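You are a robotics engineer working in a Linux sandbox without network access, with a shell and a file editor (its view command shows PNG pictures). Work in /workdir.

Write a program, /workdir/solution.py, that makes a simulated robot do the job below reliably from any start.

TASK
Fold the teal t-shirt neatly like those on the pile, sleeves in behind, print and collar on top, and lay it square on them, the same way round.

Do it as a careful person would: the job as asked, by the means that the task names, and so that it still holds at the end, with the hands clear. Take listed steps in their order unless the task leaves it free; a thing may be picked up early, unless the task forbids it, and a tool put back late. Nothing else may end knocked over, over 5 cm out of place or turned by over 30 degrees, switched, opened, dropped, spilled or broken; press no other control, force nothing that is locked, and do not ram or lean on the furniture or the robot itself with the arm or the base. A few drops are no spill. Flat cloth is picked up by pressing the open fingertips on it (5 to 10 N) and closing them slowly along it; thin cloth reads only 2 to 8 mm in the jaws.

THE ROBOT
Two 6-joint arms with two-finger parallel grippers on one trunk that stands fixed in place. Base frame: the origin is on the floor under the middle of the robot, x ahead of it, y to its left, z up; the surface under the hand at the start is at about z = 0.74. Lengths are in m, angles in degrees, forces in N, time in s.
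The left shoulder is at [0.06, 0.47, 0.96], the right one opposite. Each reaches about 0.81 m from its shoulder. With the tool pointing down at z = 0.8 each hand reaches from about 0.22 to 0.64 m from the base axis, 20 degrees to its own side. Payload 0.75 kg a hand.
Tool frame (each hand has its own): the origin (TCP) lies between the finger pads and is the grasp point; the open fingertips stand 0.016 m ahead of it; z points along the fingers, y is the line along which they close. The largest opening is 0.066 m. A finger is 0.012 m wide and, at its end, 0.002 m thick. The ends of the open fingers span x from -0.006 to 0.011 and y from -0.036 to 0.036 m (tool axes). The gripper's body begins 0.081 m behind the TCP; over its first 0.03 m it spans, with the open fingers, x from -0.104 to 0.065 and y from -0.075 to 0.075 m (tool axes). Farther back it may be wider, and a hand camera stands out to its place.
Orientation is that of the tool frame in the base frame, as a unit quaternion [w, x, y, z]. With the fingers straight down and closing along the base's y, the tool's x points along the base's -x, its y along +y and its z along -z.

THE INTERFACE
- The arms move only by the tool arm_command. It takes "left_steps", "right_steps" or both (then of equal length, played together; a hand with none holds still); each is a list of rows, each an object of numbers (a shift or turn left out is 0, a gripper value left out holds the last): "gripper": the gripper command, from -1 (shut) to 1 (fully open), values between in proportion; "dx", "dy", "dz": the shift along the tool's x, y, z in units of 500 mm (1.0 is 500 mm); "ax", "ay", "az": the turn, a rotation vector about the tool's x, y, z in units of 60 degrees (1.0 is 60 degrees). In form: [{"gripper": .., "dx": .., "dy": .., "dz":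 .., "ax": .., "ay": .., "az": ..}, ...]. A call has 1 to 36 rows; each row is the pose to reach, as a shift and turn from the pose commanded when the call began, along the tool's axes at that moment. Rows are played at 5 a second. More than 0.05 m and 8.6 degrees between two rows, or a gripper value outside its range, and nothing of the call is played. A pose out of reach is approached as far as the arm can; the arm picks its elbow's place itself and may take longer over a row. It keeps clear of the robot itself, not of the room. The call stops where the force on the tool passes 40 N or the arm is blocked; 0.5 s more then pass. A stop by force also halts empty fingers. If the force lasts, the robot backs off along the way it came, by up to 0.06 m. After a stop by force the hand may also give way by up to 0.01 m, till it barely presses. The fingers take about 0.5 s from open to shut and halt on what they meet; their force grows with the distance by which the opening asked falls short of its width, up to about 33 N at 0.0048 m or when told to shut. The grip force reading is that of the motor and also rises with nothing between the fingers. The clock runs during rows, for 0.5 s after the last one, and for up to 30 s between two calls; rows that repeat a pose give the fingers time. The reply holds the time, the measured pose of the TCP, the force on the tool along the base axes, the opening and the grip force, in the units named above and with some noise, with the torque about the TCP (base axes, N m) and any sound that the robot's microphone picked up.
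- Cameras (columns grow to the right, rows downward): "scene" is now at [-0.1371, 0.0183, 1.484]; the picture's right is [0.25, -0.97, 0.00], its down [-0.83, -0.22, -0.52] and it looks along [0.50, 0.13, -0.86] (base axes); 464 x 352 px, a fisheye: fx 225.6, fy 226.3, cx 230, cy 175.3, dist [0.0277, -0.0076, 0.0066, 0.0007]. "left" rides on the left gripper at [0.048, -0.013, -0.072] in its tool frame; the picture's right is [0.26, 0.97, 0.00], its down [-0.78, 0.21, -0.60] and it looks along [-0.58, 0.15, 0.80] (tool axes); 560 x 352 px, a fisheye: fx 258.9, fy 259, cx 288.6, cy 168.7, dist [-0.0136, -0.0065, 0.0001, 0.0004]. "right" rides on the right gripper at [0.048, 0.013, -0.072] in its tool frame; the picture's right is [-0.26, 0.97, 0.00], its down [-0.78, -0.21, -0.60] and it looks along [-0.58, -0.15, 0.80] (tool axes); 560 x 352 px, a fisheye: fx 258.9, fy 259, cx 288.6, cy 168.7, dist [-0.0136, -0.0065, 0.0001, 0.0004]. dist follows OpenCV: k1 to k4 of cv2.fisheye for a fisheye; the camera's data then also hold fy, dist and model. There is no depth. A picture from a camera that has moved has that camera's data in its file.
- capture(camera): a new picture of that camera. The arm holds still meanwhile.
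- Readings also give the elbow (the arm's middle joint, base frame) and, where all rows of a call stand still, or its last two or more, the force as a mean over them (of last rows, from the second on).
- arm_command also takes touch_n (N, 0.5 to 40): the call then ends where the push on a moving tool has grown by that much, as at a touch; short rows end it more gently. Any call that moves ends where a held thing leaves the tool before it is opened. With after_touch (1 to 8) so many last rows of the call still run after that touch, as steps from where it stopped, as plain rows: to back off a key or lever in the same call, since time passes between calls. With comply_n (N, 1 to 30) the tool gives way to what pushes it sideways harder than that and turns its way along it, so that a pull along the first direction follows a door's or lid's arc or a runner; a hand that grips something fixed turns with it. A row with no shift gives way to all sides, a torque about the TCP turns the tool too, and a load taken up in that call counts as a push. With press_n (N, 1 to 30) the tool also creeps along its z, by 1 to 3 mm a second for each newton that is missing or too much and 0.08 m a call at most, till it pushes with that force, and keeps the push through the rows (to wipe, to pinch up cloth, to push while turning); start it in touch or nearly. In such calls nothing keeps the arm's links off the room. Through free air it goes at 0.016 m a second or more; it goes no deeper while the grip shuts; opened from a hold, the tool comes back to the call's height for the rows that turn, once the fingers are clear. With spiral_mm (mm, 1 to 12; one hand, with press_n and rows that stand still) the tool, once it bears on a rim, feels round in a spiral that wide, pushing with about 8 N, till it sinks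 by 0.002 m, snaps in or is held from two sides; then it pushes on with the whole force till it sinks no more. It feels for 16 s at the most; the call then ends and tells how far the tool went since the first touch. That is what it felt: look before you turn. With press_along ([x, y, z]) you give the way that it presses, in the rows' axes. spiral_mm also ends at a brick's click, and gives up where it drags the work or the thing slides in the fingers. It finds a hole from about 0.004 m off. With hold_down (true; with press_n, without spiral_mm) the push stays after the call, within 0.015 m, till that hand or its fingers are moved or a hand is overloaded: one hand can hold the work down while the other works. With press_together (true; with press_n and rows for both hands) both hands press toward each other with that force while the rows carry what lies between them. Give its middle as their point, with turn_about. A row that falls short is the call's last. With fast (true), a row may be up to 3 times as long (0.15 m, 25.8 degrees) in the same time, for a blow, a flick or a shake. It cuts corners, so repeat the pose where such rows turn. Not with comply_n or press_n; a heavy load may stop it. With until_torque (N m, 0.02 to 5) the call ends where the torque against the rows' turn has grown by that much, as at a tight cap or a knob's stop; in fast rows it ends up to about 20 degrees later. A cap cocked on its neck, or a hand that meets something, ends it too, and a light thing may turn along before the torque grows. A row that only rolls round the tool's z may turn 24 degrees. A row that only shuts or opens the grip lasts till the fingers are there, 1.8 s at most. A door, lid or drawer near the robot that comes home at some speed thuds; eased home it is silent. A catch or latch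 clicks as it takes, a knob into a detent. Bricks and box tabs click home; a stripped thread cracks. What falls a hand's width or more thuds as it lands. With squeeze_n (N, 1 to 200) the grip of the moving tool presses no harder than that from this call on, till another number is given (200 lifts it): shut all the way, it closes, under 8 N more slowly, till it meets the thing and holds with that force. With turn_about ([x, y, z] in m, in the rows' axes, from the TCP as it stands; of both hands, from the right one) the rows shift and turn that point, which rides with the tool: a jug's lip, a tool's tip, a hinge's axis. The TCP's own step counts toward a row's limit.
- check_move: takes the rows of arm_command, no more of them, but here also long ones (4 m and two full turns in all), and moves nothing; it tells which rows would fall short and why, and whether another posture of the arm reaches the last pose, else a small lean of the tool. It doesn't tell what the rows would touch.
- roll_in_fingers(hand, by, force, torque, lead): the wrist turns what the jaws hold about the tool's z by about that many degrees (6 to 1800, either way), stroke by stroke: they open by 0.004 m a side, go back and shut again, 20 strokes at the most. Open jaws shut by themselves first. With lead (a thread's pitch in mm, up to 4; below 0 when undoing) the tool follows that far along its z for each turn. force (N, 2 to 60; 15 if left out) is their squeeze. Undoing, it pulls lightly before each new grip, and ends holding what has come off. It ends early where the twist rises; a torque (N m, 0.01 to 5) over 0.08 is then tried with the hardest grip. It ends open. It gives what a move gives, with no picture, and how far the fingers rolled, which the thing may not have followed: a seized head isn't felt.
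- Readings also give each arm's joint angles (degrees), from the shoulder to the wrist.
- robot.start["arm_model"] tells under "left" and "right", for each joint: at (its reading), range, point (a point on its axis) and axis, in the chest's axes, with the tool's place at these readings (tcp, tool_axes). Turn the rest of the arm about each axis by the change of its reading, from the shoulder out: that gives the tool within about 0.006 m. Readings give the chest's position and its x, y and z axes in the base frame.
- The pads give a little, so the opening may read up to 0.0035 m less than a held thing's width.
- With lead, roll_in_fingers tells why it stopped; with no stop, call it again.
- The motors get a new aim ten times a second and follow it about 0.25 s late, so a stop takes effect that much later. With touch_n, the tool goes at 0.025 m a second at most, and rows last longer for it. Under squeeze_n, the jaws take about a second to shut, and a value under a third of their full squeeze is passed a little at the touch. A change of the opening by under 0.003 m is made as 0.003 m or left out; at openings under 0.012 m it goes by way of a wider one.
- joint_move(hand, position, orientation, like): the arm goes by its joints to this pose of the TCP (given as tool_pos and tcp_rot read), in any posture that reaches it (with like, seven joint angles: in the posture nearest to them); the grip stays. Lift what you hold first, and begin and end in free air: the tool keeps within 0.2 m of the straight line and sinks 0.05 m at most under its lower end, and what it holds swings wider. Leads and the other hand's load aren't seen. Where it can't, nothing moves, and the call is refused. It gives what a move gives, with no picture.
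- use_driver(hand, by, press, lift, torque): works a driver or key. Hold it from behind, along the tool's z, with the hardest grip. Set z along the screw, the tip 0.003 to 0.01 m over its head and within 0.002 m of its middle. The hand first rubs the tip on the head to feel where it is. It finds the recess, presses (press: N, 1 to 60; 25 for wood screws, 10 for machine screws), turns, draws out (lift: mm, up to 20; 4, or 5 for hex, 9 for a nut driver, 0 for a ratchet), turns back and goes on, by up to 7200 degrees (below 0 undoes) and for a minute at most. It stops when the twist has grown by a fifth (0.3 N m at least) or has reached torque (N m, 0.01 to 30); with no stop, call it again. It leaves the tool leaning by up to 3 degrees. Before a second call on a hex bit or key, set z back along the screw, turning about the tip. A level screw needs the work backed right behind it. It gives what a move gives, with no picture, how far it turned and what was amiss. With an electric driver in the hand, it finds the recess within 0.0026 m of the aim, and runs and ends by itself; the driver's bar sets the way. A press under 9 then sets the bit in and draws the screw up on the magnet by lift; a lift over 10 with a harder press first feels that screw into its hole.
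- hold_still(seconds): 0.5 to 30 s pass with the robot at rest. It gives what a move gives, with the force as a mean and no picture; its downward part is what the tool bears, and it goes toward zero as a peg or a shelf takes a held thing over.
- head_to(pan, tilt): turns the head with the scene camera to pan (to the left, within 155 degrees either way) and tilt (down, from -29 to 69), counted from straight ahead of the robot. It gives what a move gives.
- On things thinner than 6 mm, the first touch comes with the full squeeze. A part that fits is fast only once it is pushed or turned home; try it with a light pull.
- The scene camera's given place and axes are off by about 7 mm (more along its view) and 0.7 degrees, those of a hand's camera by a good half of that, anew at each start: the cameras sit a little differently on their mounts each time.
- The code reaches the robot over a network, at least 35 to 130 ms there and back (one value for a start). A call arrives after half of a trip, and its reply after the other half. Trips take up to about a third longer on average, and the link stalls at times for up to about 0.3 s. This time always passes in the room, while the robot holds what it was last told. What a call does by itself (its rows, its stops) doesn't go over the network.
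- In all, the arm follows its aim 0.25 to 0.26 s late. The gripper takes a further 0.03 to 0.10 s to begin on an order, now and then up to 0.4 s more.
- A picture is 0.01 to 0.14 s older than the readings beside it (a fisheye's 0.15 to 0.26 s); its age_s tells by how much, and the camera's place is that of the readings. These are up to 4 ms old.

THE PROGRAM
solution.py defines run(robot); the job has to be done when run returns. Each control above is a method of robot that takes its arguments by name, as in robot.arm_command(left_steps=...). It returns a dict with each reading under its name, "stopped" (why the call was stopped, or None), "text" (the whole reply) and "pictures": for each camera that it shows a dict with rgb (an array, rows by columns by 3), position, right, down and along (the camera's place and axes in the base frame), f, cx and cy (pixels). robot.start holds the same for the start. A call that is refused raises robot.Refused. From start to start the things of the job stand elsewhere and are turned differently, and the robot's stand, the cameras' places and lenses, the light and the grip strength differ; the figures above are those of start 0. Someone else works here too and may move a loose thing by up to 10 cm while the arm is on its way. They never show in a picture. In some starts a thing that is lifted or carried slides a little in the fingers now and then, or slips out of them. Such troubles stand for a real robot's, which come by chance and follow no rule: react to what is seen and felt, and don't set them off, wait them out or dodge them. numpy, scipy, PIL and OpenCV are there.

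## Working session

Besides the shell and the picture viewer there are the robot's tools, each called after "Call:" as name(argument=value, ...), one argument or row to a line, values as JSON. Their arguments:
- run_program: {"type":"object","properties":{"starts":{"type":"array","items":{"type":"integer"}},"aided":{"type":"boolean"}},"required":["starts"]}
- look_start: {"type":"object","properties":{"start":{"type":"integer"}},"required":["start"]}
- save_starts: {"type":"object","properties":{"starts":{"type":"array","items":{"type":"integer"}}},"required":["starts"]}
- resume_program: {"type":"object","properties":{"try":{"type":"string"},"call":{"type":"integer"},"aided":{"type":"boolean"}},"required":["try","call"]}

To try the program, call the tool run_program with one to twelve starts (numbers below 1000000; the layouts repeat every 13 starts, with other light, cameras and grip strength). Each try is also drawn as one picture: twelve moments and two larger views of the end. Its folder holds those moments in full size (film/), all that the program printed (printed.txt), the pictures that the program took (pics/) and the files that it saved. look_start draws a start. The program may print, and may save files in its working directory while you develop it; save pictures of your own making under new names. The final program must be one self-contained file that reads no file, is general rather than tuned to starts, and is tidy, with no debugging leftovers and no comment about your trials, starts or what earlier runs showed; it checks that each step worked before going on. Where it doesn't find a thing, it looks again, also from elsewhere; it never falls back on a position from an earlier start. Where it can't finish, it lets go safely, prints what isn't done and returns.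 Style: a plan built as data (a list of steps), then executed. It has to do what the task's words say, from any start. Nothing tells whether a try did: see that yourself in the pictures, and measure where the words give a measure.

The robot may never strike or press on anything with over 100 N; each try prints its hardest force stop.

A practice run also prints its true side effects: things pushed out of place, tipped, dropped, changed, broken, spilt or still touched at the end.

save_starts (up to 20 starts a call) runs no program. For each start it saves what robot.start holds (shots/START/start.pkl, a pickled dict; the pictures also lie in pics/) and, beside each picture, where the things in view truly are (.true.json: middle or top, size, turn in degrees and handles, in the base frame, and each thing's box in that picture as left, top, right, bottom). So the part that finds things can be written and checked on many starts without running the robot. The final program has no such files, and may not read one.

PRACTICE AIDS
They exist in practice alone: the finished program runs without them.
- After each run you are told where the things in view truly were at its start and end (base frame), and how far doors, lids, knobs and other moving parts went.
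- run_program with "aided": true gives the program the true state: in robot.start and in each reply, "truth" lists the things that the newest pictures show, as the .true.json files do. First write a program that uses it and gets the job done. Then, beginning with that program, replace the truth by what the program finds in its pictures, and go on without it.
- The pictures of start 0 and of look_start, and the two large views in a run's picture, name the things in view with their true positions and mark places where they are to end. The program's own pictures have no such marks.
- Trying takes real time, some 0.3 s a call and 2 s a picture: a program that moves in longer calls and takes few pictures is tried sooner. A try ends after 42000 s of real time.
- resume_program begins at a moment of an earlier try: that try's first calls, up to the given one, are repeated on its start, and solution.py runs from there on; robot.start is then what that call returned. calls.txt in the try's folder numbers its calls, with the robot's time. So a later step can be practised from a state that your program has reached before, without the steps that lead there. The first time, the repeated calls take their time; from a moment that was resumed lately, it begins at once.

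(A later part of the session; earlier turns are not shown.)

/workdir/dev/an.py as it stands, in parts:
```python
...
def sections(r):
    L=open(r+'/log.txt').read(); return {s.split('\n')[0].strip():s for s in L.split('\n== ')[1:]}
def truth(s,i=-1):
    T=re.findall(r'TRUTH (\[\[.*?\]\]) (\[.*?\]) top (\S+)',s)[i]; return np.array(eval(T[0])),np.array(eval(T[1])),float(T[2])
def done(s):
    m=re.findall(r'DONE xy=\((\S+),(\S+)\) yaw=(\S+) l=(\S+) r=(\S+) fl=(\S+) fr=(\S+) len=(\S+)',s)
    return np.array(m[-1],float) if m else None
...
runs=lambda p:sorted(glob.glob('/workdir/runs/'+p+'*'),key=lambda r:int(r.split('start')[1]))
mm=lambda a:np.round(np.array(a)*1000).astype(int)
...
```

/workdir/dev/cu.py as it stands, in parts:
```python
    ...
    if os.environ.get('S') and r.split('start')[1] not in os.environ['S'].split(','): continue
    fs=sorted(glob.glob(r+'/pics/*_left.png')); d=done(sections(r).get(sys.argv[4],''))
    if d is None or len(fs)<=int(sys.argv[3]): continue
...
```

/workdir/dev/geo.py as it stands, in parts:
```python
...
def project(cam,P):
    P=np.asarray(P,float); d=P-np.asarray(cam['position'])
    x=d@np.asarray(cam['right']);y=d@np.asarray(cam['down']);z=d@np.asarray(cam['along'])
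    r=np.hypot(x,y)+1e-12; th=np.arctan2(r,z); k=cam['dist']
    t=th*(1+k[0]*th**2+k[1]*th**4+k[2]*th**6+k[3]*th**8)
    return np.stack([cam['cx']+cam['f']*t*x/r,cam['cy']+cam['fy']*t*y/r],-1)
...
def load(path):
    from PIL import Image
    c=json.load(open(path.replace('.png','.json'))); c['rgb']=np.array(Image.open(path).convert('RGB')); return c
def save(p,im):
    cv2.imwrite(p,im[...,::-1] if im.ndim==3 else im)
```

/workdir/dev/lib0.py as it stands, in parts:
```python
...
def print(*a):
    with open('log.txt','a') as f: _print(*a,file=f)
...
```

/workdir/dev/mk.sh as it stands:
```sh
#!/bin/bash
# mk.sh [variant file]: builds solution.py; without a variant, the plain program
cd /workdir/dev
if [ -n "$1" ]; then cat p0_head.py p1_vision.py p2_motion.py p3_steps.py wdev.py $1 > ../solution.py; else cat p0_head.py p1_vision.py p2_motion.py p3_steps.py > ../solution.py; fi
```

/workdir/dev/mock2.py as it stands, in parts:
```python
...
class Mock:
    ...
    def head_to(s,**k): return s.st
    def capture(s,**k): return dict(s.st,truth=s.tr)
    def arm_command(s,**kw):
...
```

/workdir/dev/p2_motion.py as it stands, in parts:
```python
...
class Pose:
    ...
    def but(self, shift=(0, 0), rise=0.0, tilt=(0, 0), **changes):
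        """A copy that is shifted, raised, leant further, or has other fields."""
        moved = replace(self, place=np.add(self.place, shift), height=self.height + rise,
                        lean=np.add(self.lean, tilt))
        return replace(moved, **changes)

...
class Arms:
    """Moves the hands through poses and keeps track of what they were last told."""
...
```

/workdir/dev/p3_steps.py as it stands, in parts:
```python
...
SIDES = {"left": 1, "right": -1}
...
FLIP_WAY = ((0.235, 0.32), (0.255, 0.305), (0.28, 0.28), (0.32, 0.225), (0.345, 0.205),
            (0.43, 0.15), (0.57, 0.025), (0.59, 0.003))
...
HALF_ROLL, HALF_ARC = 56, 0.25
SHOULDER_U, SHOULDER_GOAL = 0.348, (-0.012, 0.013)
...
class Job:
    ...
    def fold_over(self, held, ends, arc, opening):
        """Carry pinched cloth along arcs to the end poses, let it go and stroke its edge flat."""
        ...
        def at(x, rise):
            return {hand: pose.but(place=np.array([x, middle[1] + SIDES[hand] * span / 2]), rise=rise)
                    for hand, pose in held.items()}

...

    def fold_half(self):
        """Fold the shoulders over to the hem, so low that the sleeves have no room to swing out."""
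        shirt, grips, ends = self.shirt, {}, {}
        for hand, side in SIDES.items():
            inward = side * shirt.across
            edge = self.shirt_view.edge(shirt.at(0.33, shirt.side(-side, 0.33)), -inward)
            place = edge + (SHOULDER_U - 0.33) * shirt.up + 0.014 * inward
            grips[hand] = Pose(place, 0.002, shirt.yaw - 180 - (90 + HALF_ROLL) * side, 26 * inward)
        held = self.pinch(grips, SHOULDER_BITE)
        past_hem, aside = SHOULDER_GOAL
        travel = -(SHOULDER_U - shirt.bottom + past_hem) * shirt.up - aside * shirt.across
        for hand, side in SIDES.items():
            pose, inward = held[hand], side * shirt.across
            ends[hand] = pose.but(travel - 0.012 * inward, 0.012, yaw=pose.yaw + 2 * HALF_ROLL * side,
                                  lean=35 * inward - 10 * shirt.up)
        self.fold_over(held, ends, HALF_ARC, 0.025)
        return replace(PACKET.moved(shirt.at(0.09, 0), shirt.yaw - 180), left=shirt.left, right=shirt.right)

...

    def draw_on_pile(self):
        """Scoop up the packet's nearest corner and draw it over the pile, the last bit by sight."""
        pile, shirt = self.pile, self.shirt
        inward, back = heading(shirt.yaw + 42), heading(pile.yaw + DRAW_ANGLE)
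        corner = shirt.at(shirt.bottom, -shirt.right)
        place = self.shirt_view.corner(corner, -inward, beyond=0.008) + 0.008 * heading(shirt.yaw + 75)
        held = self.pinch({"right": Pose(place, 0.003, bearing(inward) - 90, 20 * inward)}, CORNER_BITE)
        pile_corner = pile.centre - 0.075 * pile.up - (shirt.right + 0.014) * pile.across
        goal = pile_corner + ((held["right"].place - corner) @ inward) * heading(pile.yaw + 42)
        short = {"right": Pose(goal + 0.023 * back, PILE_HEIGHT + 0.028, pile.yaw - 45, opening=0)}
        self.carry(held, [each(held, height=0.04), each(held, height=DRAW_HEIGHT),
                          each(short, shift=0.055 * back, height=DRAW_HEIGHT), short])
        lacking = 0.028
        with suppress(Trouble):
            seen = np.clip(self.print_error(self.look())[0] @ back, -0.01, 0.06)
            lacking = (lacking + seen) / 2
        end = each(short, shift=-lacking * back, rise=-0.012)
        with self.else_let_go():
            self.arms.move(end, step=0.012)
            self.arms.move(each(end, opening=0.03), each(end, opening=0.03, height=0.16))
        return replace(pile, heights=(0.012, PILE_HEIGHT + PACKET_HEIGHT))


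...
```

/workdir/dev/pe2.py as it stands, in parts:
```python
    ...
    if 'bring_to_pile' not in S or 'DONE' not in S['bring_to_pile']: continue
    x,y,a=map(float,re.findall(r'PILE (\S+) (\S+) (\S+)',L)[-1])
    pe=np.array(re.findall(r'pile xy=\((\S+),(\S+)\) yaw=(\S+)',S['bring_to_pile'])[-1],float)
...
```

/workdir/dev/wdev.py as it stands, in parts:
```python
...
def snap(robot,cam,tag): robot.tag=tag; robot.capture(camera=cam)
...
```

View /workdir/dev/t.png

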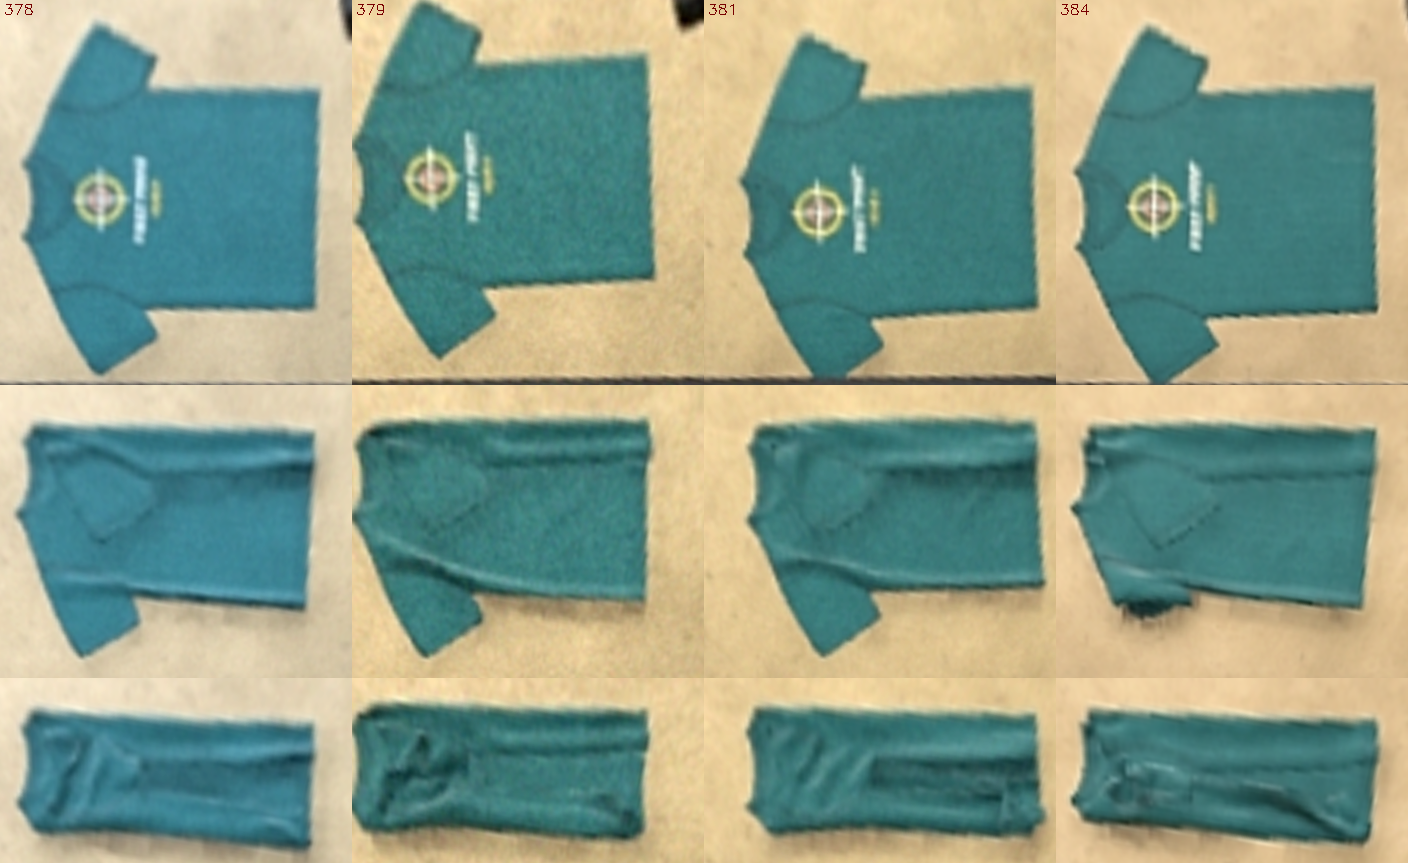

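```bash
cd /workdir/dev; python3 - <<'E'
from an import *
o=[]
for p in ('015','016','017','018','019','020','025','026'):
  for r in runs(p):
    S=sections(r)
    if 'fold_side' not in S or 'DONE' not in S['flip_over']: continue
    c,n,top=truth(S['flip_over']); d=done(S['flip_over'])
    tip=c[2:][np.argmin(c[2:,0])]; 
    o.append((int(r.split('start')[1]),int((d[0]+d[4]-tip[0])*1e3),int(tip[0]*1e3),int((tip[2]-0.742)*1e3)))
o=np.array(o); print(len(o),o[:,1:].mean(0),o[:,1:].std(0)); print(o[np.argsort(o[:,1])][:8].tolist(), o[np.argsort(o[:,1])][-4:].tolist())
E
grep -n "== flip_over" -A22 ../runs/026_start343/log.txt | grep ' t=' | cut -c1-190; grep -n "FLIP_WAY =" -A1 old1[2-9]/p3_steps.py old2*/p3_steps.py | cut -c1-170 | tail -8
```

```text
94 [305.64893617 293.92553191   0.29787234] [ 7.06008777 10.48630248  1.07019373]
[[137, 287, 312, -1], [124, 294, 306, -1], [114, 295, 286, -1], [144, 296, 305, -1], [348, 296, 293, -1], [345, 296, 304, 0], [150, 296, 303, -1], [331, 297, 305, 0]] [[93, 319, 277, 1], [129, 320, 278, 1], [121, 325, 292, 0], [346, 329, 300, 1]]
43- t=27.1 l aim=[0.352 0.165] h=0.018 err=[ 3 -5  9] Fz=4.0 w=0.0371 r aim=[ 0.354 -0.135] h=0.018 err=[7 2 9] Fz=3.9 w=0.0371
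48- t=29.2 l aim=[0.35 0.17] h=-0.004 err=[ 1 -7  8] Fz=3.4 w=0.0371 r aim=[ 0.347 -0.138] h=-0.004 err=[7 1 8] Fz=4.0 w=0.0342
49- t=30.5 l aim=[0.35 0.17] h=-0.008 err=[ 2 -7  9] Fz=9.0 w=0.0362 r aim=[ 0.347 -0.138] h=-0.008 err=[ 7  4 12] Fz=10.2 w=0.0339
50- t=32.0 l aim=[0.35 0.17] h=-0.009 err=[ 2 -7 10] Fz=10.8 w=0.0362 r aim=[ 0.347 -0.138] h=-0.008 err=[ 8  6 12] Fz=9.3 w=0.0336
51- t=37.6 l aim=[0.35 0.17] h=-0.009 err=[ 5 -7 10] Fz=8.5 w=0.0035 r aim=[ 0.347 -0.138] h=-0.008 err=[ 7  6 12] Fz=10.5 w=0.0058
52- t=44.9 l aim=[0.59  0.167] h=0.004 err=[-4 -3  0] Fz=4.0 w=0.0035 r aim=[ 0.59  -0.137] h=0.006 err=[-4  6  4] Fz=4.4 w=0.0029
56- t=47.0 l aim=[0.59  0.167] h=0.064 err=[ -6  -1 -18] Fz=-4.0 w=0.0505 r aim=[ 0.59  -0.137] h=0.066 err=[ -6   3 -19] Fz=-5.0 w=0.0499
57- t=49.5 l aim=[0.36 0.31] h=0.150 err=[ 0  1 -1] Fz=-2.0 w=0.0403 r aim=[ 0.4  -0.25] h=0.170 err=[ 4 -1 -4] Fz=-1.5 w=0.0391
old24/p3_steps.py:49:FLIP_WAY = ((0.235, 0.32), (0.255, 0.305), (0.28, 0.28), (0.32, 0.225), (0.345, 0.205),
old24/p3_steps.py-50-            (0.43, 0.15), (0.57, 0.025), (0.59, 0.003))
--
old25/p3_steps.py:53:FLIP_WAY = ((0.235, 0.32), (0.255, 0.305), (0.28, 0.28), (0.32, 0.225), (0.345, 0.205),
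old25/p3_steps.py-54-            (0.43, 0.15), (0.57, 0.025), (0.59, 0.003))
--
old27/p3_steps.py:54:FLIP_WAY = ((0.235, 0.32), (0.255, 0.305), (0.28, 0.28), (0.32, 0.225), (0.345, 0.205),
old27/p3_steps.py-55-            (0.43, 0.15), (0.57, 0.025), (0.59, 0.003))
```

```bash
cd /workdir/dev; ls ../runs/034_start384/film; python3 - <<'E'
import cv2,glob,numpy as np,sys
from geo import *
ims=[]
for s in ('384','378'):
    fs=sorted(glob.glob(f'../runs/034_start{s}/pics/*_scene.png'))[1:]
    im=top(load(fs[5]),0.75,(0.24,0.44),(-0.02,0.24),0.0005); ims.append(np.clip(im*(235/np.percentile(im,97)),0,255).astype(np.uint8))
save('t.png',np.hstack(ims))
E
```

```text
00_0s.png
01_16s.png
02_23s.png
03_38s.png
04_55s.png
05_65s.png
06_82s.png
07_100s.png
08_111s.png
09_122s.png
10_140s.png
11_149s.png
```

View /workdir/dev/t.png

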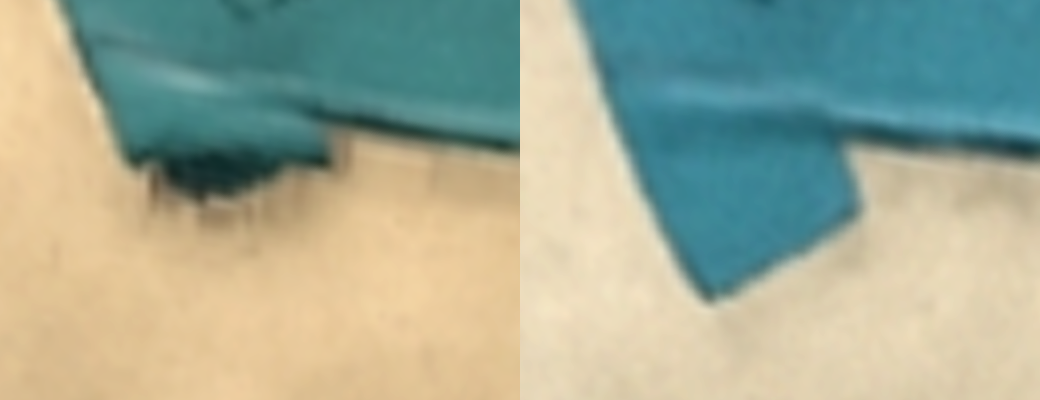

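```bash
cd /workdir/dev; python3 - <<'E'
from an import *
for p in ('020','025','026'):
  o=[]
  for r in runs(p):
    S=sections(r)
    if 'draw_on_pile' not in S: continue
    o.append((int((truth(S['fold_half'])[2]-0.742)*1e3),int((truth(S['draw_on_pile'])[2]-0.801)*1e3)))
  print(p,o)
p=open('p3_steps.py').read()
old=p[p.index("        past_hem, aside = SHOULDER_GOAL"):p.index("        self.fold_over(held, ends, HALF_ARC")]
new='''        past_hem, aside = SHOULDER_GOAL
        fold = shirt.at((SHOULDER_U + shirt.bottom - past_hem) / 2, 0)
        for hand, side in SIDES.items():
            pose, inward = held[hand], side * shirt.across
            travel = 2 * ((fold - pose.place) @ shirt.up) * shirt.up - aside * shirt.across
            ends[hand] = pose.but(travel - 0.012 * inward, 0.012, yaw=pose.yaw + 2 * HALF_ROLL * side,
                                  lean=35 * inward - 10 * shirt.up)
'''
p=p.replace(old,new)
p=p.replace("(shirt.right + 0.014) * pile.across","(shirt.right + 0.010) * pile.across")
open('p3_steps.py','w').write(p)
E
cat > v35.py <<'E'
def variant(k):
    if k%2==1 or k==0: globals().update(FLIP_WAY=((0.235,0.342),(0.25,0.33),(0.262,0.30),*FLIP_WAY[2:]))
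_mv=Arms.move
def move(s,*st,**o):
    try: _mv(s,*st,**o)
    finally:
        if 'squeeze_n' in o and STEP[0]=='fold_half':
            for h in st[0]: snap(s.robot,h,'shoulder')
Arms.move=move
E
./mk.sh v35.py; sed -i 's/def capture(s,\*\*k): return dict(s.st,truth=s.tr)/def capture(s,**k): return dict(s.st,truth=s.tr)/' mock2.py; python3 mock2.py 0 1 2 3 4 5 6 7 8 10 11 12 | sort -u | cut -c1-170 | grep -v ' 6[89]\., ' | head
```

```text
020 [(40, 40), (55, 39), (47, 38), (43, 38), (35, 38), (50, 37), (43, 35), (36, 30), (34, 34), (31, 32), (39, 35)]
025 [(32, 32), (35, 34), (38, 33), (37, 37), (43, 38), (36, 33), (34, 34), (45, 36), (36, 36), (37, 36), (42, 37), (35, 32)]
026 [(35, 34), (35, 32), (40, 38), (54, 35), (47, 45), (49, 39), (35, 36), (48, 37), (32, 43), (35, 36), (37, 44), (47, 37)]
0 time 126; 1 time 119; 2 time 117; 3 time 118; 4 time 116; 5 time 122; 6 time 117; 7 time 119; 8 time 117; 10 time 116; 11 time 118; 12 time 117; 
```

```bash
cd /workdir/dev; cat v25.py; ls ../runs/025_start329/pics | grep -v json | tr '\n' ' '; grep -h "PIC left\|PIC right" ../runs/025_start329/log.txt
```

```text
def variant(k): pass
_ov=overview
def overview(job,tag):
    _ov(job,tag)
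    if tag!='final': return
    c=job.pile.centre+0.012*job.pile.up; job.park(past_pile(-90,20))
    for x in (0.42,0.33):
        at=np.array([x,max(c[1]+0.2,-0.16)]); d=unit(c-at)
        p=Pose(at,0.12,bearing(d),61*d,WIDE)
        job.arms.move({'left':p},step=0.045); snap(job.robot,'left',f'side')
000_left.png 000_right.png 000_scene.png 003_scene.png 005_scene.png 012_scene.png 014_scene.png 016_scene.png 023_scene.png 026_scene.png 028_scene.png 035_scene.png 040_scene.png 042_scene.png 048_scene.png 050_scene.png 054_scene.png 063_scene.png 068_scene.png 070_right.png 074_scene.png 079_scene.png 081_scene.png 085_scene.png 087_scene.png 095_scene.png 097_scene.png 100_scene.png 102_right.png 104_right.png 108_left.png 110_left.png PIC right 1 before
PIC right 2 look
PIC right 3 final
PIC left 1 side
PIC left 2 side
```

```bash
cd /workdir/dev; python3 - <<'E'
import cv2,glob,numpy as np
from geo import *
from an import *
ims=[]
for r in runs('025')[:8]:
    fs=sorted(glob.glob(r+'/pics/*_left.png'))
    if len(fs)<3: continue
    x,y,a=map(float,re.findall(r'PILE (\S+) (\S+) (\S+)',open(r+'/log.txt').read())[-1])
    c=load(fs[-1]); p=project(c,[x,y,0.79]).astype(int); im=np.pad(c['rgb'],((200,200),(200,200),(0,0)))[p[1]+200-70:p[1]+200+70,p[0]+200-110:p[0]+200+110]
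    im=cv2.resize(im,None,fx=1.7,fy=1.7,interpolation=cv2.INTER_CUBIC); im=np.clip(im*(245/np.percentile(im,95)),0,255).astype(np.uint8); cv2.putText(im,r[-3:],(3,14),0,0.5,(220,0,0)); ims.append(im)
save('t.png',np.vstack([np.hstack(ims[:4]),np.hstack(ims[4:8])]))
E
```

```text
(no output)
```

View /workdir/dev/t.png

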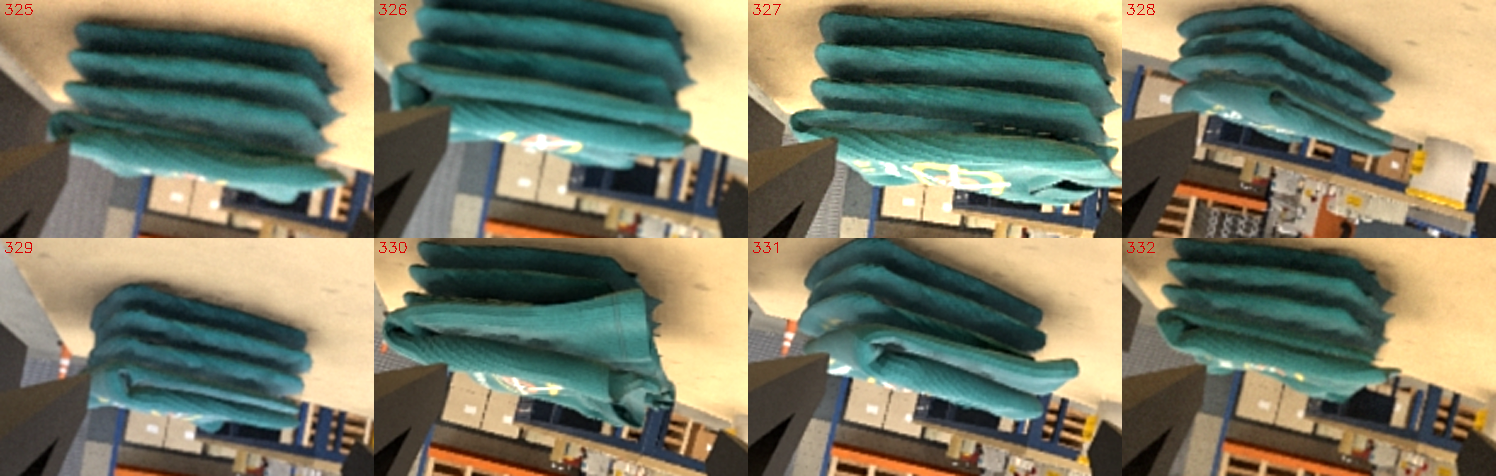

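```bash
cd /workdir/dev; sed -i 's/if k%2==1 or k==0:/if k not in (1,4,6,12):/' v35.py; ./mk.sh v35.py; python3 mock2.py 0 1 2 3 4 5 6 7 8 10 11 12 | sort -u | cut -c1-170 | grep -v ' 6[89]\., ' | head
```

```text
0 time 126; 1 time 118; 2 time 117; 3 time 118; 4 time 116; 5 time 122; 6 time 117; 7 time 119; 8 time 117; 10 time 116; 11 time 118; 12 time 117; 
```

Call:
run_program(
  starts=[378,384,390,392,393,394,395,396,398,400,401,402],
  aided=true,
)

```text
start 378: the program ran to its end; ended at 136 s after 82 calls; force stops 0; side effects: none; picture: runs/035_start378/film.png
truly, at the start (base frame, m): teal t-shirt middle [0.453, 0.061, 0.742], its own corners (two of the hem, then the upper outer ends) [[0.244, 0.206, 0.742], [0.252, -0.095, 0.742], [0.56, -0.166, 0.743], [0.547, 0.294, 0.743]], the middle of its top edge [0.633, 0.066, 0.742], 100% lying open; folded teal t-shirt middle [0.348, -0.386, 0.791], turned -84.0 degrees; folded teal t-shirt middle [0.348, -0.378, 0.77], turned -83.0 degrees; folded teal t-shirt middle [0.343, -0.385, 0.75], turned -86.0 degrees
truly, at the end (base frame, m): teal t-shirt middle [0.332, -0.379, 0.812], its own corners (two of the hem, then the upper outer ends) [[0.417, -0.327, 0.809], [0.415, -0.42, 0.816], [0.335, -0.36, 0.805], [0.364, -0.416, 0.814]], the middle of its top edge [0.422, -0.36, 0.809], 27% lying open; folded teal t-shirt middle [0.348, -0.386, 0.791], turned -84.0 degrees; folded teal t-shirt middle [0.348, -0.378, 0.77], turned -83.0 degrees; folded teal t-shirt middle [0.343, -0.385, 0.75], turned -86.0 degrees
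The shirt lies folded on the pile.

start 384: the program ran to its end; ended at 136 s after 86 calls; force stops 0; side effects: none; picture: runs/035_start384/film.png
truly, at the start (base frame, m): teal t-shirt middle [0.441, -0.047, 0.742], its own corners (two of the hem, then the upper outer ends) [[0.215, 0.069, 0.742], [0.262, -0.228, 0.742], [0.577, -0.259, 0.743], [0.504, 0.196, 0.743]], the middle of its top edge [0.619, -0.019, 0.742], 100% lying open; folded teal t-shirt middle [0.346, -0.446, 0.791], turned -72.0 degrees; folded teal t-shirt middle [0.344, -0.437, 0.77], turned -71.0 degrees; folded teal t-shirt middle [0.341, -0.445, 0.75], turned -73.0 degrees
truly, at the end (base frame, m): teal t-shirt middle [0.329, -0.445, 0.814], its own corners (two of the hem, then the upper outer ends) [[0.398, -0.374, 0.809], [0.412, -0.45, 0.812], [0.303, -0.442, 0.813], [0.368, -0.469, 0.817]], the middle of its top edge [0.423, -0.415, 0.803], 28% lying open; folded teal t-shirt middle [0.345, -0.452, 0.791], turned -72.0 degrees; folded teal t-shirt middle [0.344, -0.437, 0.77], turned -71.0 degrees; folded teal t-shirt middle [0.341, -0.445, 0.75], turned -73.0 degrees
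The shirt lies folded on the pile.

start 390: the program ran to its end; ended at 143 s after 85 calls; force stops 0; side effects: none; picture: runs/035_start390/film.png
truly, at the start (base frame, m): teal t-shirt middle [0.423, 0.035, 0.742], its own corners (two of the hem, then the upper outer ends) [[0.192, 0.142, 0.742], [0.252, -0.153, 0.742], [0.567, -0.171, 0.743], [0.476, 0.28, 0.743]], the middle of its top edge [0.599, 0.07, 0.742], 100% lying open; folded teal t-shirt middle [0.344, -0.401, 0.791], turned -78.0 degrees; folded teal t-shirt middle [0.343, -0.392, 0.77], turned -76.0 degrees; folded teal t-shirt middle [0.34, -0.399, 0.75], turned -79.0 degrees
truly, at the end (base frame, m): teal t-shirt middle [0.328, -0.392, 0.813], its own corners (two of the hem, then the upper outer ends) [[0.404, -0.332, 0.808], [0.398, -0.372, 0.816], [0.324, -0.388, 0.807], [0.371, -0.43, 0.82]], the middle of its top edge [0.418, -0.366, 0.806], 27% lying open; folded teal t-shirt middle [0.344, -0.401, 0.791], turned -78.0 degrees; folded teal t-shirt middle [0.343, -0.392, 0.77], turned -76.0 degrees; folded teal t-shirt middle [0.34, -0.399, 0.75], turned -79.0 degrees
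The shirt lies folded on the pile.

start 392: the program ran to its end; ended at 135 s after 83 calls; force stops 0; side effects: none; picture: runs/035_start392/film.png
truly, at the start (base frame, m): teal t-shirt middle [0.423, 0.016, 0.742], its own corners (two of the hem, then the upper outer ends) [[0.241, 0.195, 0.742], [0.198, -0.103, 0.742], [0.49, -0.226, 0.743], [0.555, 0.23, 0.743]], the middle of its top edge [0.601, -0.009, 0.742], 100% lying open; folded teal t-shirt middle [0.357, -0.362, 0.791], turned -79.0 degrees; folded teal t-shirt middle [0.357, -0.353, 0.77], turned -77.0 degrees; folded teal t-shirt middle [0.353, -0.361, 0.75], turned -80.0 degrees
truly, at the end (base frame, m): teal t-shirt middle [0.345, -0.356, 0.812], its own corners (two of the hem, then the upper outer ends) [[0.427, -0.291, 0.806], [0.43, -0.365, 0.814], [0.345, -0.364, 0.807], [0.383, -0.382, 0.817]], the middle of its top edge [0.432, -0.322, 0.809], 28% lying open; folded teal t-shirt middle [0.357, -0.362, 0.791], turned -78.0 degrees; folded teal t-shirt middle [0.357, -0.353, 0.77], turned -77.0 degrees; folded teal t-shirt middle [0.353, -0.361, 0.75], turned -80.0 degrees
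The shirt lies folded on the pile.

start 393: the program ran to its end; ended at 163 s after 96 calls; force stops 0; side effects: none; picture: runs/035_start393/film.png
truly, at the start (base frame, m): teal t-shirt middle [0.474, -0.041, 0.742], its own corners (two of the hem, then the upper outer ends) [[0.275, 0.117, 0.742], [0.263, -0.184, 0.742], [0.566, -0.275, 0.743], [0.583, 0.185, 0.743]], the middle of its top edge [0.654, -0.048, 0.742], 100% lying open; folded teal t-shirt middle [0.453, -0.484, 0.791], turned -112.0 degrees; folded teal t-shirt middle [0.453, -0.48, 0.77], turned -111.0 degrees; folded teal t-shirt middle [0.445, -0.484, 0.75], turned -114.0 degrees
truly, at the end (base frame, m): teal t-shirt middle [0.448, -0.467, 0.812], its own corners (two of the hem, then the upper outer ends) [[0.549, -0.442, 0.809], [0.523, -0.512, 0.815], [0.435, -0.442, 0.806], [0.465, -0.504, 0.82]], the middle of its top edge [0.536, -0.5, 0.818], 27% lying open; folded teal t-shirt middle [0.453, -0.484, 0.791], turned -112.0 degrees; folded teal t-shirt middle [0.453, -0.48, 0.77], turned -111.0 degrees; folded teal t-shirt middle [0.445, -0.484, 0.75], turned -114.0 degrees
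The shirt lies folded on the pile.

start 394: the program ran to its end; ended at 133 s after 81 calls; force stops 0; side effects: none; picture: runs/035_start394/film.png
truly, at the start (base frame, m): teal t-shirt middle [0.495, -0.087, 0.742], its own corners (two of the hem, then the upper outer ends) [[0.26, 0.011, 0.742], [0.332, -0.282, 0.742], [0.648, -0.286, 0.743], [0.538, 0.161, 0.743]], the middle of its top edge [0.67, -0.044, 0.742], 100% lying open; folded teal t-shirt middle [0.367, -0.467, 0.791], turned -102.0 degrees; folded teal t-shirt middle [0.368, -0.462, 0.77], turned -101.0 degrees; folded teal t-shirt middle [0.36, -0.467, 0.75], turned -104.0 degrees
truly, at the end (base frame, m): teal t-shirt middle [0.367, -0.466, 0.813], its own corners (two of the hem, then the upper outer ends) [[0.458, -0.443, 0.807], [0.4, -0.532, 0.815], [0.395, -0.458, 0.806], [0.405, -0.48, 0.817]], the middle of its top edge [0.457, -0.487, 0.806], 29% lying open; folded teal t-shirt middle [0.367, -0.467, 0.791], turned -102.0 degrees; folded teal t-shirt middle [0.367, -0.462, 0.77], turned -101.0 degrees; folded teal t-shirt middle [0.36, -0.467, 0.75], turned -104.0 degrees
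The shirt lies folded on the pile.

start 395: the program ran to its end; ended at 136 s after 85 calls; force stops 0; side effects: none; picture: runs/035_start395/film.png
truly, at the start (base frame, m): teal t-shirt middle [0.484, 0.015, 0.742], its own corners (two of the hem, then the upper outer ends) [[0.344, 0.227, 0.742], [0.24, -0.056, 0.743], [0.5, -0.236, 0.743], [0.658, 0.197, 0.743]], the middle of its top edge [0.654, -0.047, 0.742], 100% lying open; folded teal t-shirt middle [0.38, -0.409, 0.791], turned -60.0 degrees; folded teal t-shirt middle [0.376, -0.408, 0.77], turned -59.0 degrees; folded teal t-shirt middle [0.375, -0.414, 0.75], turned -61.0 degrees
truly, at the end (base frame, m): teal t-shirt middle [0.385, -0.411, 0.812], its own corners (two of the hem, then the upper outer ends) [[0.445, -0.335, 0.808], [0.472, -0.397, 0.812], [0.376, -0.368, 0.812], [0.43, -0.436, 0.817]], the middle of its top edge [0.479, -0.38, 0.813], 28% lying open; folded teal t-shirt middle [0.38, -0.409, 0.791], turned -60.0 degrees; folded teal t-shirt middle [0.376, -0.408, 0.77], turned -59.0 degrees; folded teal t-shirt middle [0.375, -0.414, 0.75], turned -61.0 degrees
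The shirt lies folded on the pile.

start 396: the program ran to its end; ended at 150 s after 91 calls; force stops 0; side effects: none; picture: runs/035_start396/film.png
truly, at the start (base frame, m): teal t-shirt middle [0.426, -0.061, 0.742], its own corners (two of the hem, then the upper outer ends) [[0.225, 0.095, 0.742], [0.216, -0.206, 0.742], [0.52, -0.294, 0.743], [0.534, 0.166, 0.743]], the middle of its top edge [0.606, -0.067, 0.742], 100% lying open; folded teal t-shirt middle [0.365, -0.437, 0.791], turned -110.0 degrees; folded teal t-shirt middle [0.365, -0.433, 0.77], turned -109.0 degrees; folded teal t-shirt middle [0.357, -0.437, 0.75], turned -111.0 degrees
truly, at the end (base frame, m): teal t-shirt middle [0.354, -0.424, 0.813], its own corners (two of the hem, then the upper outer ends) [[0.439, -0.412, 0.808], [0.415, -0.461, 0.809], [0.359, -0.397, 0.808], [0.37, -0.48, 0.815]], the middle of its top edge [0.454, -0.451, 0.805], 28% lying open; folded teal t-shirt middle [0.365, -0.437, 0.791], turned -110.0 degrees; folded teal t-shirt middle [0.365, -0.433, 0.77], turned -109.0 degrees; folded teal t-shirt middle [0.357, -0.437, 0.75], turned -111.0 degrees
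The shirt lies folded on the pile.

start 398: the program ran to its end; ended at 136 s after 84 calls; force stops 0; side effects: none; picture: runs/035_start398/film.png
truly, at the start (base frame, m): teal t-shirt middle [0.433, -0.077, 0.742], its own corners (two of the hem, then the upper outer ends) [[0.211, 0.048, 0.742], [0.247, -0.251, 0.742], [0.561, -0.293, 0.743], [0.505, 0.164, 0.743]], the middle of its top edge [0.612, -0.055, 0.742], 100% lying open; folded teal t-shirt middle [0.363, -0.419, 0.791], turned -71.0 degrees; folded teal t-shirt middle [0.361, -0.41, 0.77], turned -70.0 degrees; folded teal t-shirt middle [0.358, -0.418, 0.75], turned -72.0 degrees
truly, at the end (base frame, m): teal t-shirt middle [0.36, -0.428, 0.814], its own corners (two of the hem, then the upper outer ends) [[0.425, -0.396, 0.815], [0.412, -0.443, 0.81], [0.36, -0.409, 0.809], [0.412, -0.46, 0.819]], the middle of its top edge [0.457, -0.39, 0.812], 27% lying open; folded teal t-shirt middle [0.363, -0.419, 0.791], turned -71.0 degrees; folded teal t-shirt middle [0.361, -0.41, 0.77], turned -70.0 degrees; folded teal t-shirt middle [0.358, -0.418, 0.75], turned -72.0 degrees
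The shirt lies folded on the pile.

start 400: the program ran to its end; ended at 133 s after 80 calls; force stops 0; side effects: none; picture: runs/035_start400/film.png
truly, at the start (base frame, m): teal t-shirt middle [0.428, 0.04, 0.742], its own corners (two of the hem, then the upper outer ends) [[0.189, 0.127, 0.742], [0.275, -0.162, 0.742], [0.591, -0.152, 0.743], [0.46, 0.29, 0.743]], the middle of its top edge [0.601, 0.091, 0.742], 100% lying open; folded teal t-shirt middle [0.351, -0.337, 0.791], turned -114.0 degrees; folded teal t-shirt middle [0.35, -0.334, 0.77], turned -113.0 degrees; folded teal t-shirt middle [0.342, -0.337, 0.75], turned -116.0 degrees
truly, at the end (base frame, m): teal t-shirt middle [0.344, -0.338, 0.812], its own corners (two of the hem, then the upper outer ends) [[0.436, -0.342, 0.809], [0.399, -0.4, 0.816], [0.33, -0.339, 0.806], [0.375, -0.375, 0.82]], the middle of its top edge [0.432, -0.376, 0.807], 29% lying open; folded teal t-shirt middle [0.351, -0.337, 0.791], turned -114.0 degrees; folded teal t-shirt middle [0.35, -0.334, 0.77], turned -113.0 degrees; folded teal t-shirt middle [0.342, -0.337, 0.75], turned -116.0 degrees
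The shirt lies folded on the pile.

start 401: the program ran to its end; ended at 136 s after 85 calls; force stops 0; side effects: none; picture: runs/035_start401/film.png
truly, at the start (base frame, m): teal t-shirt middle [0.502, -0.089, 0.742], its own corners (two of the hem, then the upper outer ends) [[0.292, 0.056, 0.742], [0.301, -0.245, 0.742], [0.61, -0.316, 0.743], [0.596, 0.144, 0.743]], the middle of its top edge [0.682, -0.084, 0.742], 100% lying open; folded teal t-shirt middle [0.517, -0.494, 0.791], turned -90.0 degrees; folded teal t-shirt middle [0.518, -0.489, 0.77], turned -89.0 degrees; folded teal t-shirt middle [0.513, -0.496, 0.75], turned -92.0 degrees
truly, at the end (base frame, m): teal t-shirt middle [0.512, -0.485, 0.812], its own corners (two of the hem, then the upper outer ends) [[0.613, -0.445, 0.805], [0.599, -0.519, 0.818], [0.496, -0.478, 0.806], [0.535, -0.506, 0.82]], the middle of its top edge [0.591, -0.497, 0.807], 28% lying open; folded teal t-shirt middle [0.512, -0.502, 0.791], turned -88.0 degrees; folded teal t-shirt middle [0.518, -0.49, 0.77], turned -89.0 degrees; folded teal t-shirt middle [0.513, -0.496, 0.75], turned -92.0 degrees
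The shirt lies folded on the pile.

start 402: the program ran to its end; ended at 136 s after 82 calls; force stops 0; side effects: none; picture: runs/035_start402/film.png
truly, at the start (base frame, m): teal t-shirt middle [0.401, 0.07, 0.742], its own corners (two of the hem, then the upper outer ends) [[0.198, 0.224, 0.742], [0.194, -0.077, 0.742], [0.498, -0.162, 0.743], [0.505, 0.298, 0.743]], the middle of its top edge [0.581, 0.067, 0.742], 100% lying open; folded teal t-shirt middle [0.337, -0.327, 0.791], turned -72.0 degrees; folded teal t-shirt middle [0.335, -0.318, 0.77], turned -71.0 degrees; folded teal t-shirt middle [0.332, -0.326, 0.75], turned -73.0 degrees
truly, at the end (base frame, m): teal t-shirt middle [0.328, -0.328, 0.813], its own corners (two of the hem, then the upper outer ends) [[0.404, -0.249, 0.808], [0.425, -0.337, 0.81], [0.295, -0.35, 0.81], [0.371, -0.335, 0.806]], the middle of its top edge [0.414, -0.306, 0.807], 30% lying open; folded teal t-shirt middle [0.337, -0.327, 0.791], turned -72.0 degrees; folded teal t-shirt middle [0.335, -0.318, 0.77], turned -71.0 degrees; folded teal t-shirt middle [0.332, -0.326, 0.75], turned -73.0 degrees
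The shirt lies folded on the pile.
```

```bash
cd /workdir/dev; ./mk.sh; RES=0.00075 H=0.135 python3 fin2.py 035 4; python3 - <<'E'
from an import *
for r in runs('035'):
    S=sections(r); out=[r[-3:]]
    for st in ('flip_over','fold_side','fold_half','draw_on_pile'):
        ws=[]
        for l in S[st].split('\n'):
            if l.startswith(' t='):
                w=re.findall(r'([lr]) aim.*?w=([\d.]+) g=([\d.]+)',l)
                if any(float(x)<0.015 for _,x,g in w): ws.append('/'.join(h+'%.1f(%d)'%(float(x)*1000,float(g)) for h,x,g in w))
        out.append(' '.join(ws if st!='draw_on_pile' else ws[:-2]))
    c,n,top=truth(S['flip_over']); d=done(S['flip_over']); tip=c[2:][np.argmin(c[2:,0])]
    print(' | '.join(out),'| tip',mm([d[0]+d[4]-tip[0],tip[0]]))
E
grep -h "EXC\|Could" ../runs/035_*/log.txt ../runs/035_*/printed.txt
```

```text
378 off [-8  5] pile [186 172] L [ 91 101 106] R [-77 -74 -73] u [ 91 -88] top 41 open 0.27
384 off [-5  9] pile [185 170] L [94 96 97] R [-73 -77 -78] u [ 93 -86] top 43 open 0.28
390 off [18 -2] pile [188 173] L [ 90 102 112] R [-74 -75 -74] u [ 87 -96] top 33 open 0.27
392 off [-10 -10] pile [189 172] L [ 97 106 112] R [-76 -73 -73] u [ 94 -90] top 30 open 0.28
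393 off [-15  -7] pile [184 168] L [ 98 105 109] R [-71 -71 -71] u [ 89 -92] top 37 open 0.27
394 off [-12  -7] pile [188 171] L [ 99 105 112] R [-76 -82 -81] u [100 -80] top 39 open 0.29
395 off [-11   3] pile [185 170] L [88 88 89] R [-69 -81 -81] u [112 -74] top 35 open 0.28
396 off [  1 -18] pile [191 173] L [ 96 104 111] R [-69 -71 -71] u [  93 -101] top 34 open 0.28
398 off [  0 -22] pile [190 174] L [85 85 89] R [-80 -81 -83] u [102 -88] top 36 open 0.27
400 off [-12   9] pile [189 174] L [ 93  94 102] R [-85 -88 -87] u [ 94 -91] top 32 open 0.29
401 off [-17   1] pile [186 170] L [108 106 104] R [-76 -79 -79] u [ 97 -86] top 40 open 0.28
402 off [ 16 -16] pile [186 172] L [ 95 101 104] R [-78 -83 -85] u [ 91 -86] top 37 open 0.3
378 | l3.7(14)/r4.0(13) l3.7(14)/r4.3(13) | l2.8(9)/r3.1(10) l2.8(8)/r3.4(10) | l4.0(4)/r3.4(13) l4.0(3)/r3.4(13) | r7.4(15) | tip [295 300]
384 | l3.4(14)/r3.7(13) l3.4(14)/r4.1(14) | l3.4(11)/r3.4(7) l3.1(10)/r3.4(7) | l2.4(31)/r3.4(13) l2.0(32)/r3.4(13) | r7.5(30) | tip [297 299]
390 | l4.0(10)/r3.6(14) l4.0(9)/r4.0(13) | l3.6(11)/r3.6(8) l3.3(10)/r3.6(8) | l3.6(32)/r4.0(32) l3.3(31)/r4.0(32) | r7.3(6) | tip [297 310]
392 | l3.6(13)/r4.0(14) l3.6(13)/r4.0(13) | l3.6(10)/r3.2(10) l3.6(9)/r3.2(10) | l5.0(5)/r4.0(12) l5.0(5)/r3.6(11) | r8.3(4) | tip [304 290]
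393 | l3.4(12)/r3.7(13) l3.4(13)/r3.7(12) | l3.1(8)/r3.1(6) l3.1(9)/r2.7(6) | l3.1(31)/r3.4(23) l3.1(32)/r3.1(23) | r8.2(8) | tip [298 302]
394 | l3.8(11)/r3.4(12) l3.8(12)/r3.5(13) | l3.4(7)/r3.8(8) l3.4(8)/r3.7(8) | l3.6(29)/r4.6(29) l3.4(28)/r4.6(29) | r7.1(24) | tip [313 284]
395 | l3.4(14)/r3.4(13) l3.4(13)/r3.4(13) | l3.9(8)/r3.4(8) l3.4(6)/r3.4(8) | l3.1(32)/r4.2(4) l2.9(32)/r3.9(3) | r4.4(19) | tip [292 309]
396 | l3.7(13)/r3.7(13) l3.7(13)/r3.7(13) | l4.0(9)/r3.7(5) l3.7(8)/r3.7(6) | l3.7(19)/r3.4(20) l3.7(19)/r3.4(20) | r8.1(8) | tip [309 302]
398 | l3.6(11)/r3.9(12) l3.6(11)/r3.9(12) | l3.9(6)/r4.3(8) l3.6(7)/r4.1(7) | l3.3(22)/r3.6(18) l3.2(22)/r3.5(19) | r8.1(3) | tip [298 315]
400 | l3.8(10)/r4.0(13) l3.8(11)/r4.1(14) | l3.7(9)/r3.4(11) l3.8(10)/r3.2(11) | l3.8(33)/r3.0(33) l3.7(33)/r3.1(33) | r7.3(8) | tip [309 287]
401 | l3.1(11)/r3.5(13) l3.1(10)/r3.5(13) | l3.5(11)/r3.5(33) l3.9(12)/r3.5(32) | l4.7(3)/r3.1(14) l3.1(33)/r2.7(13) | r7.4(19) | tip [315 282]
402 | l3.0(13)/r3.0(14) l3.0(14)/r3.0(14) | l4.0(7)/r3.5(12) l4.0(7)/r3.5(12) | l3.7(32)/r2.5(32) l3.2(32)/r2.5(33) | r8.0(17) | tip [303 293]
```

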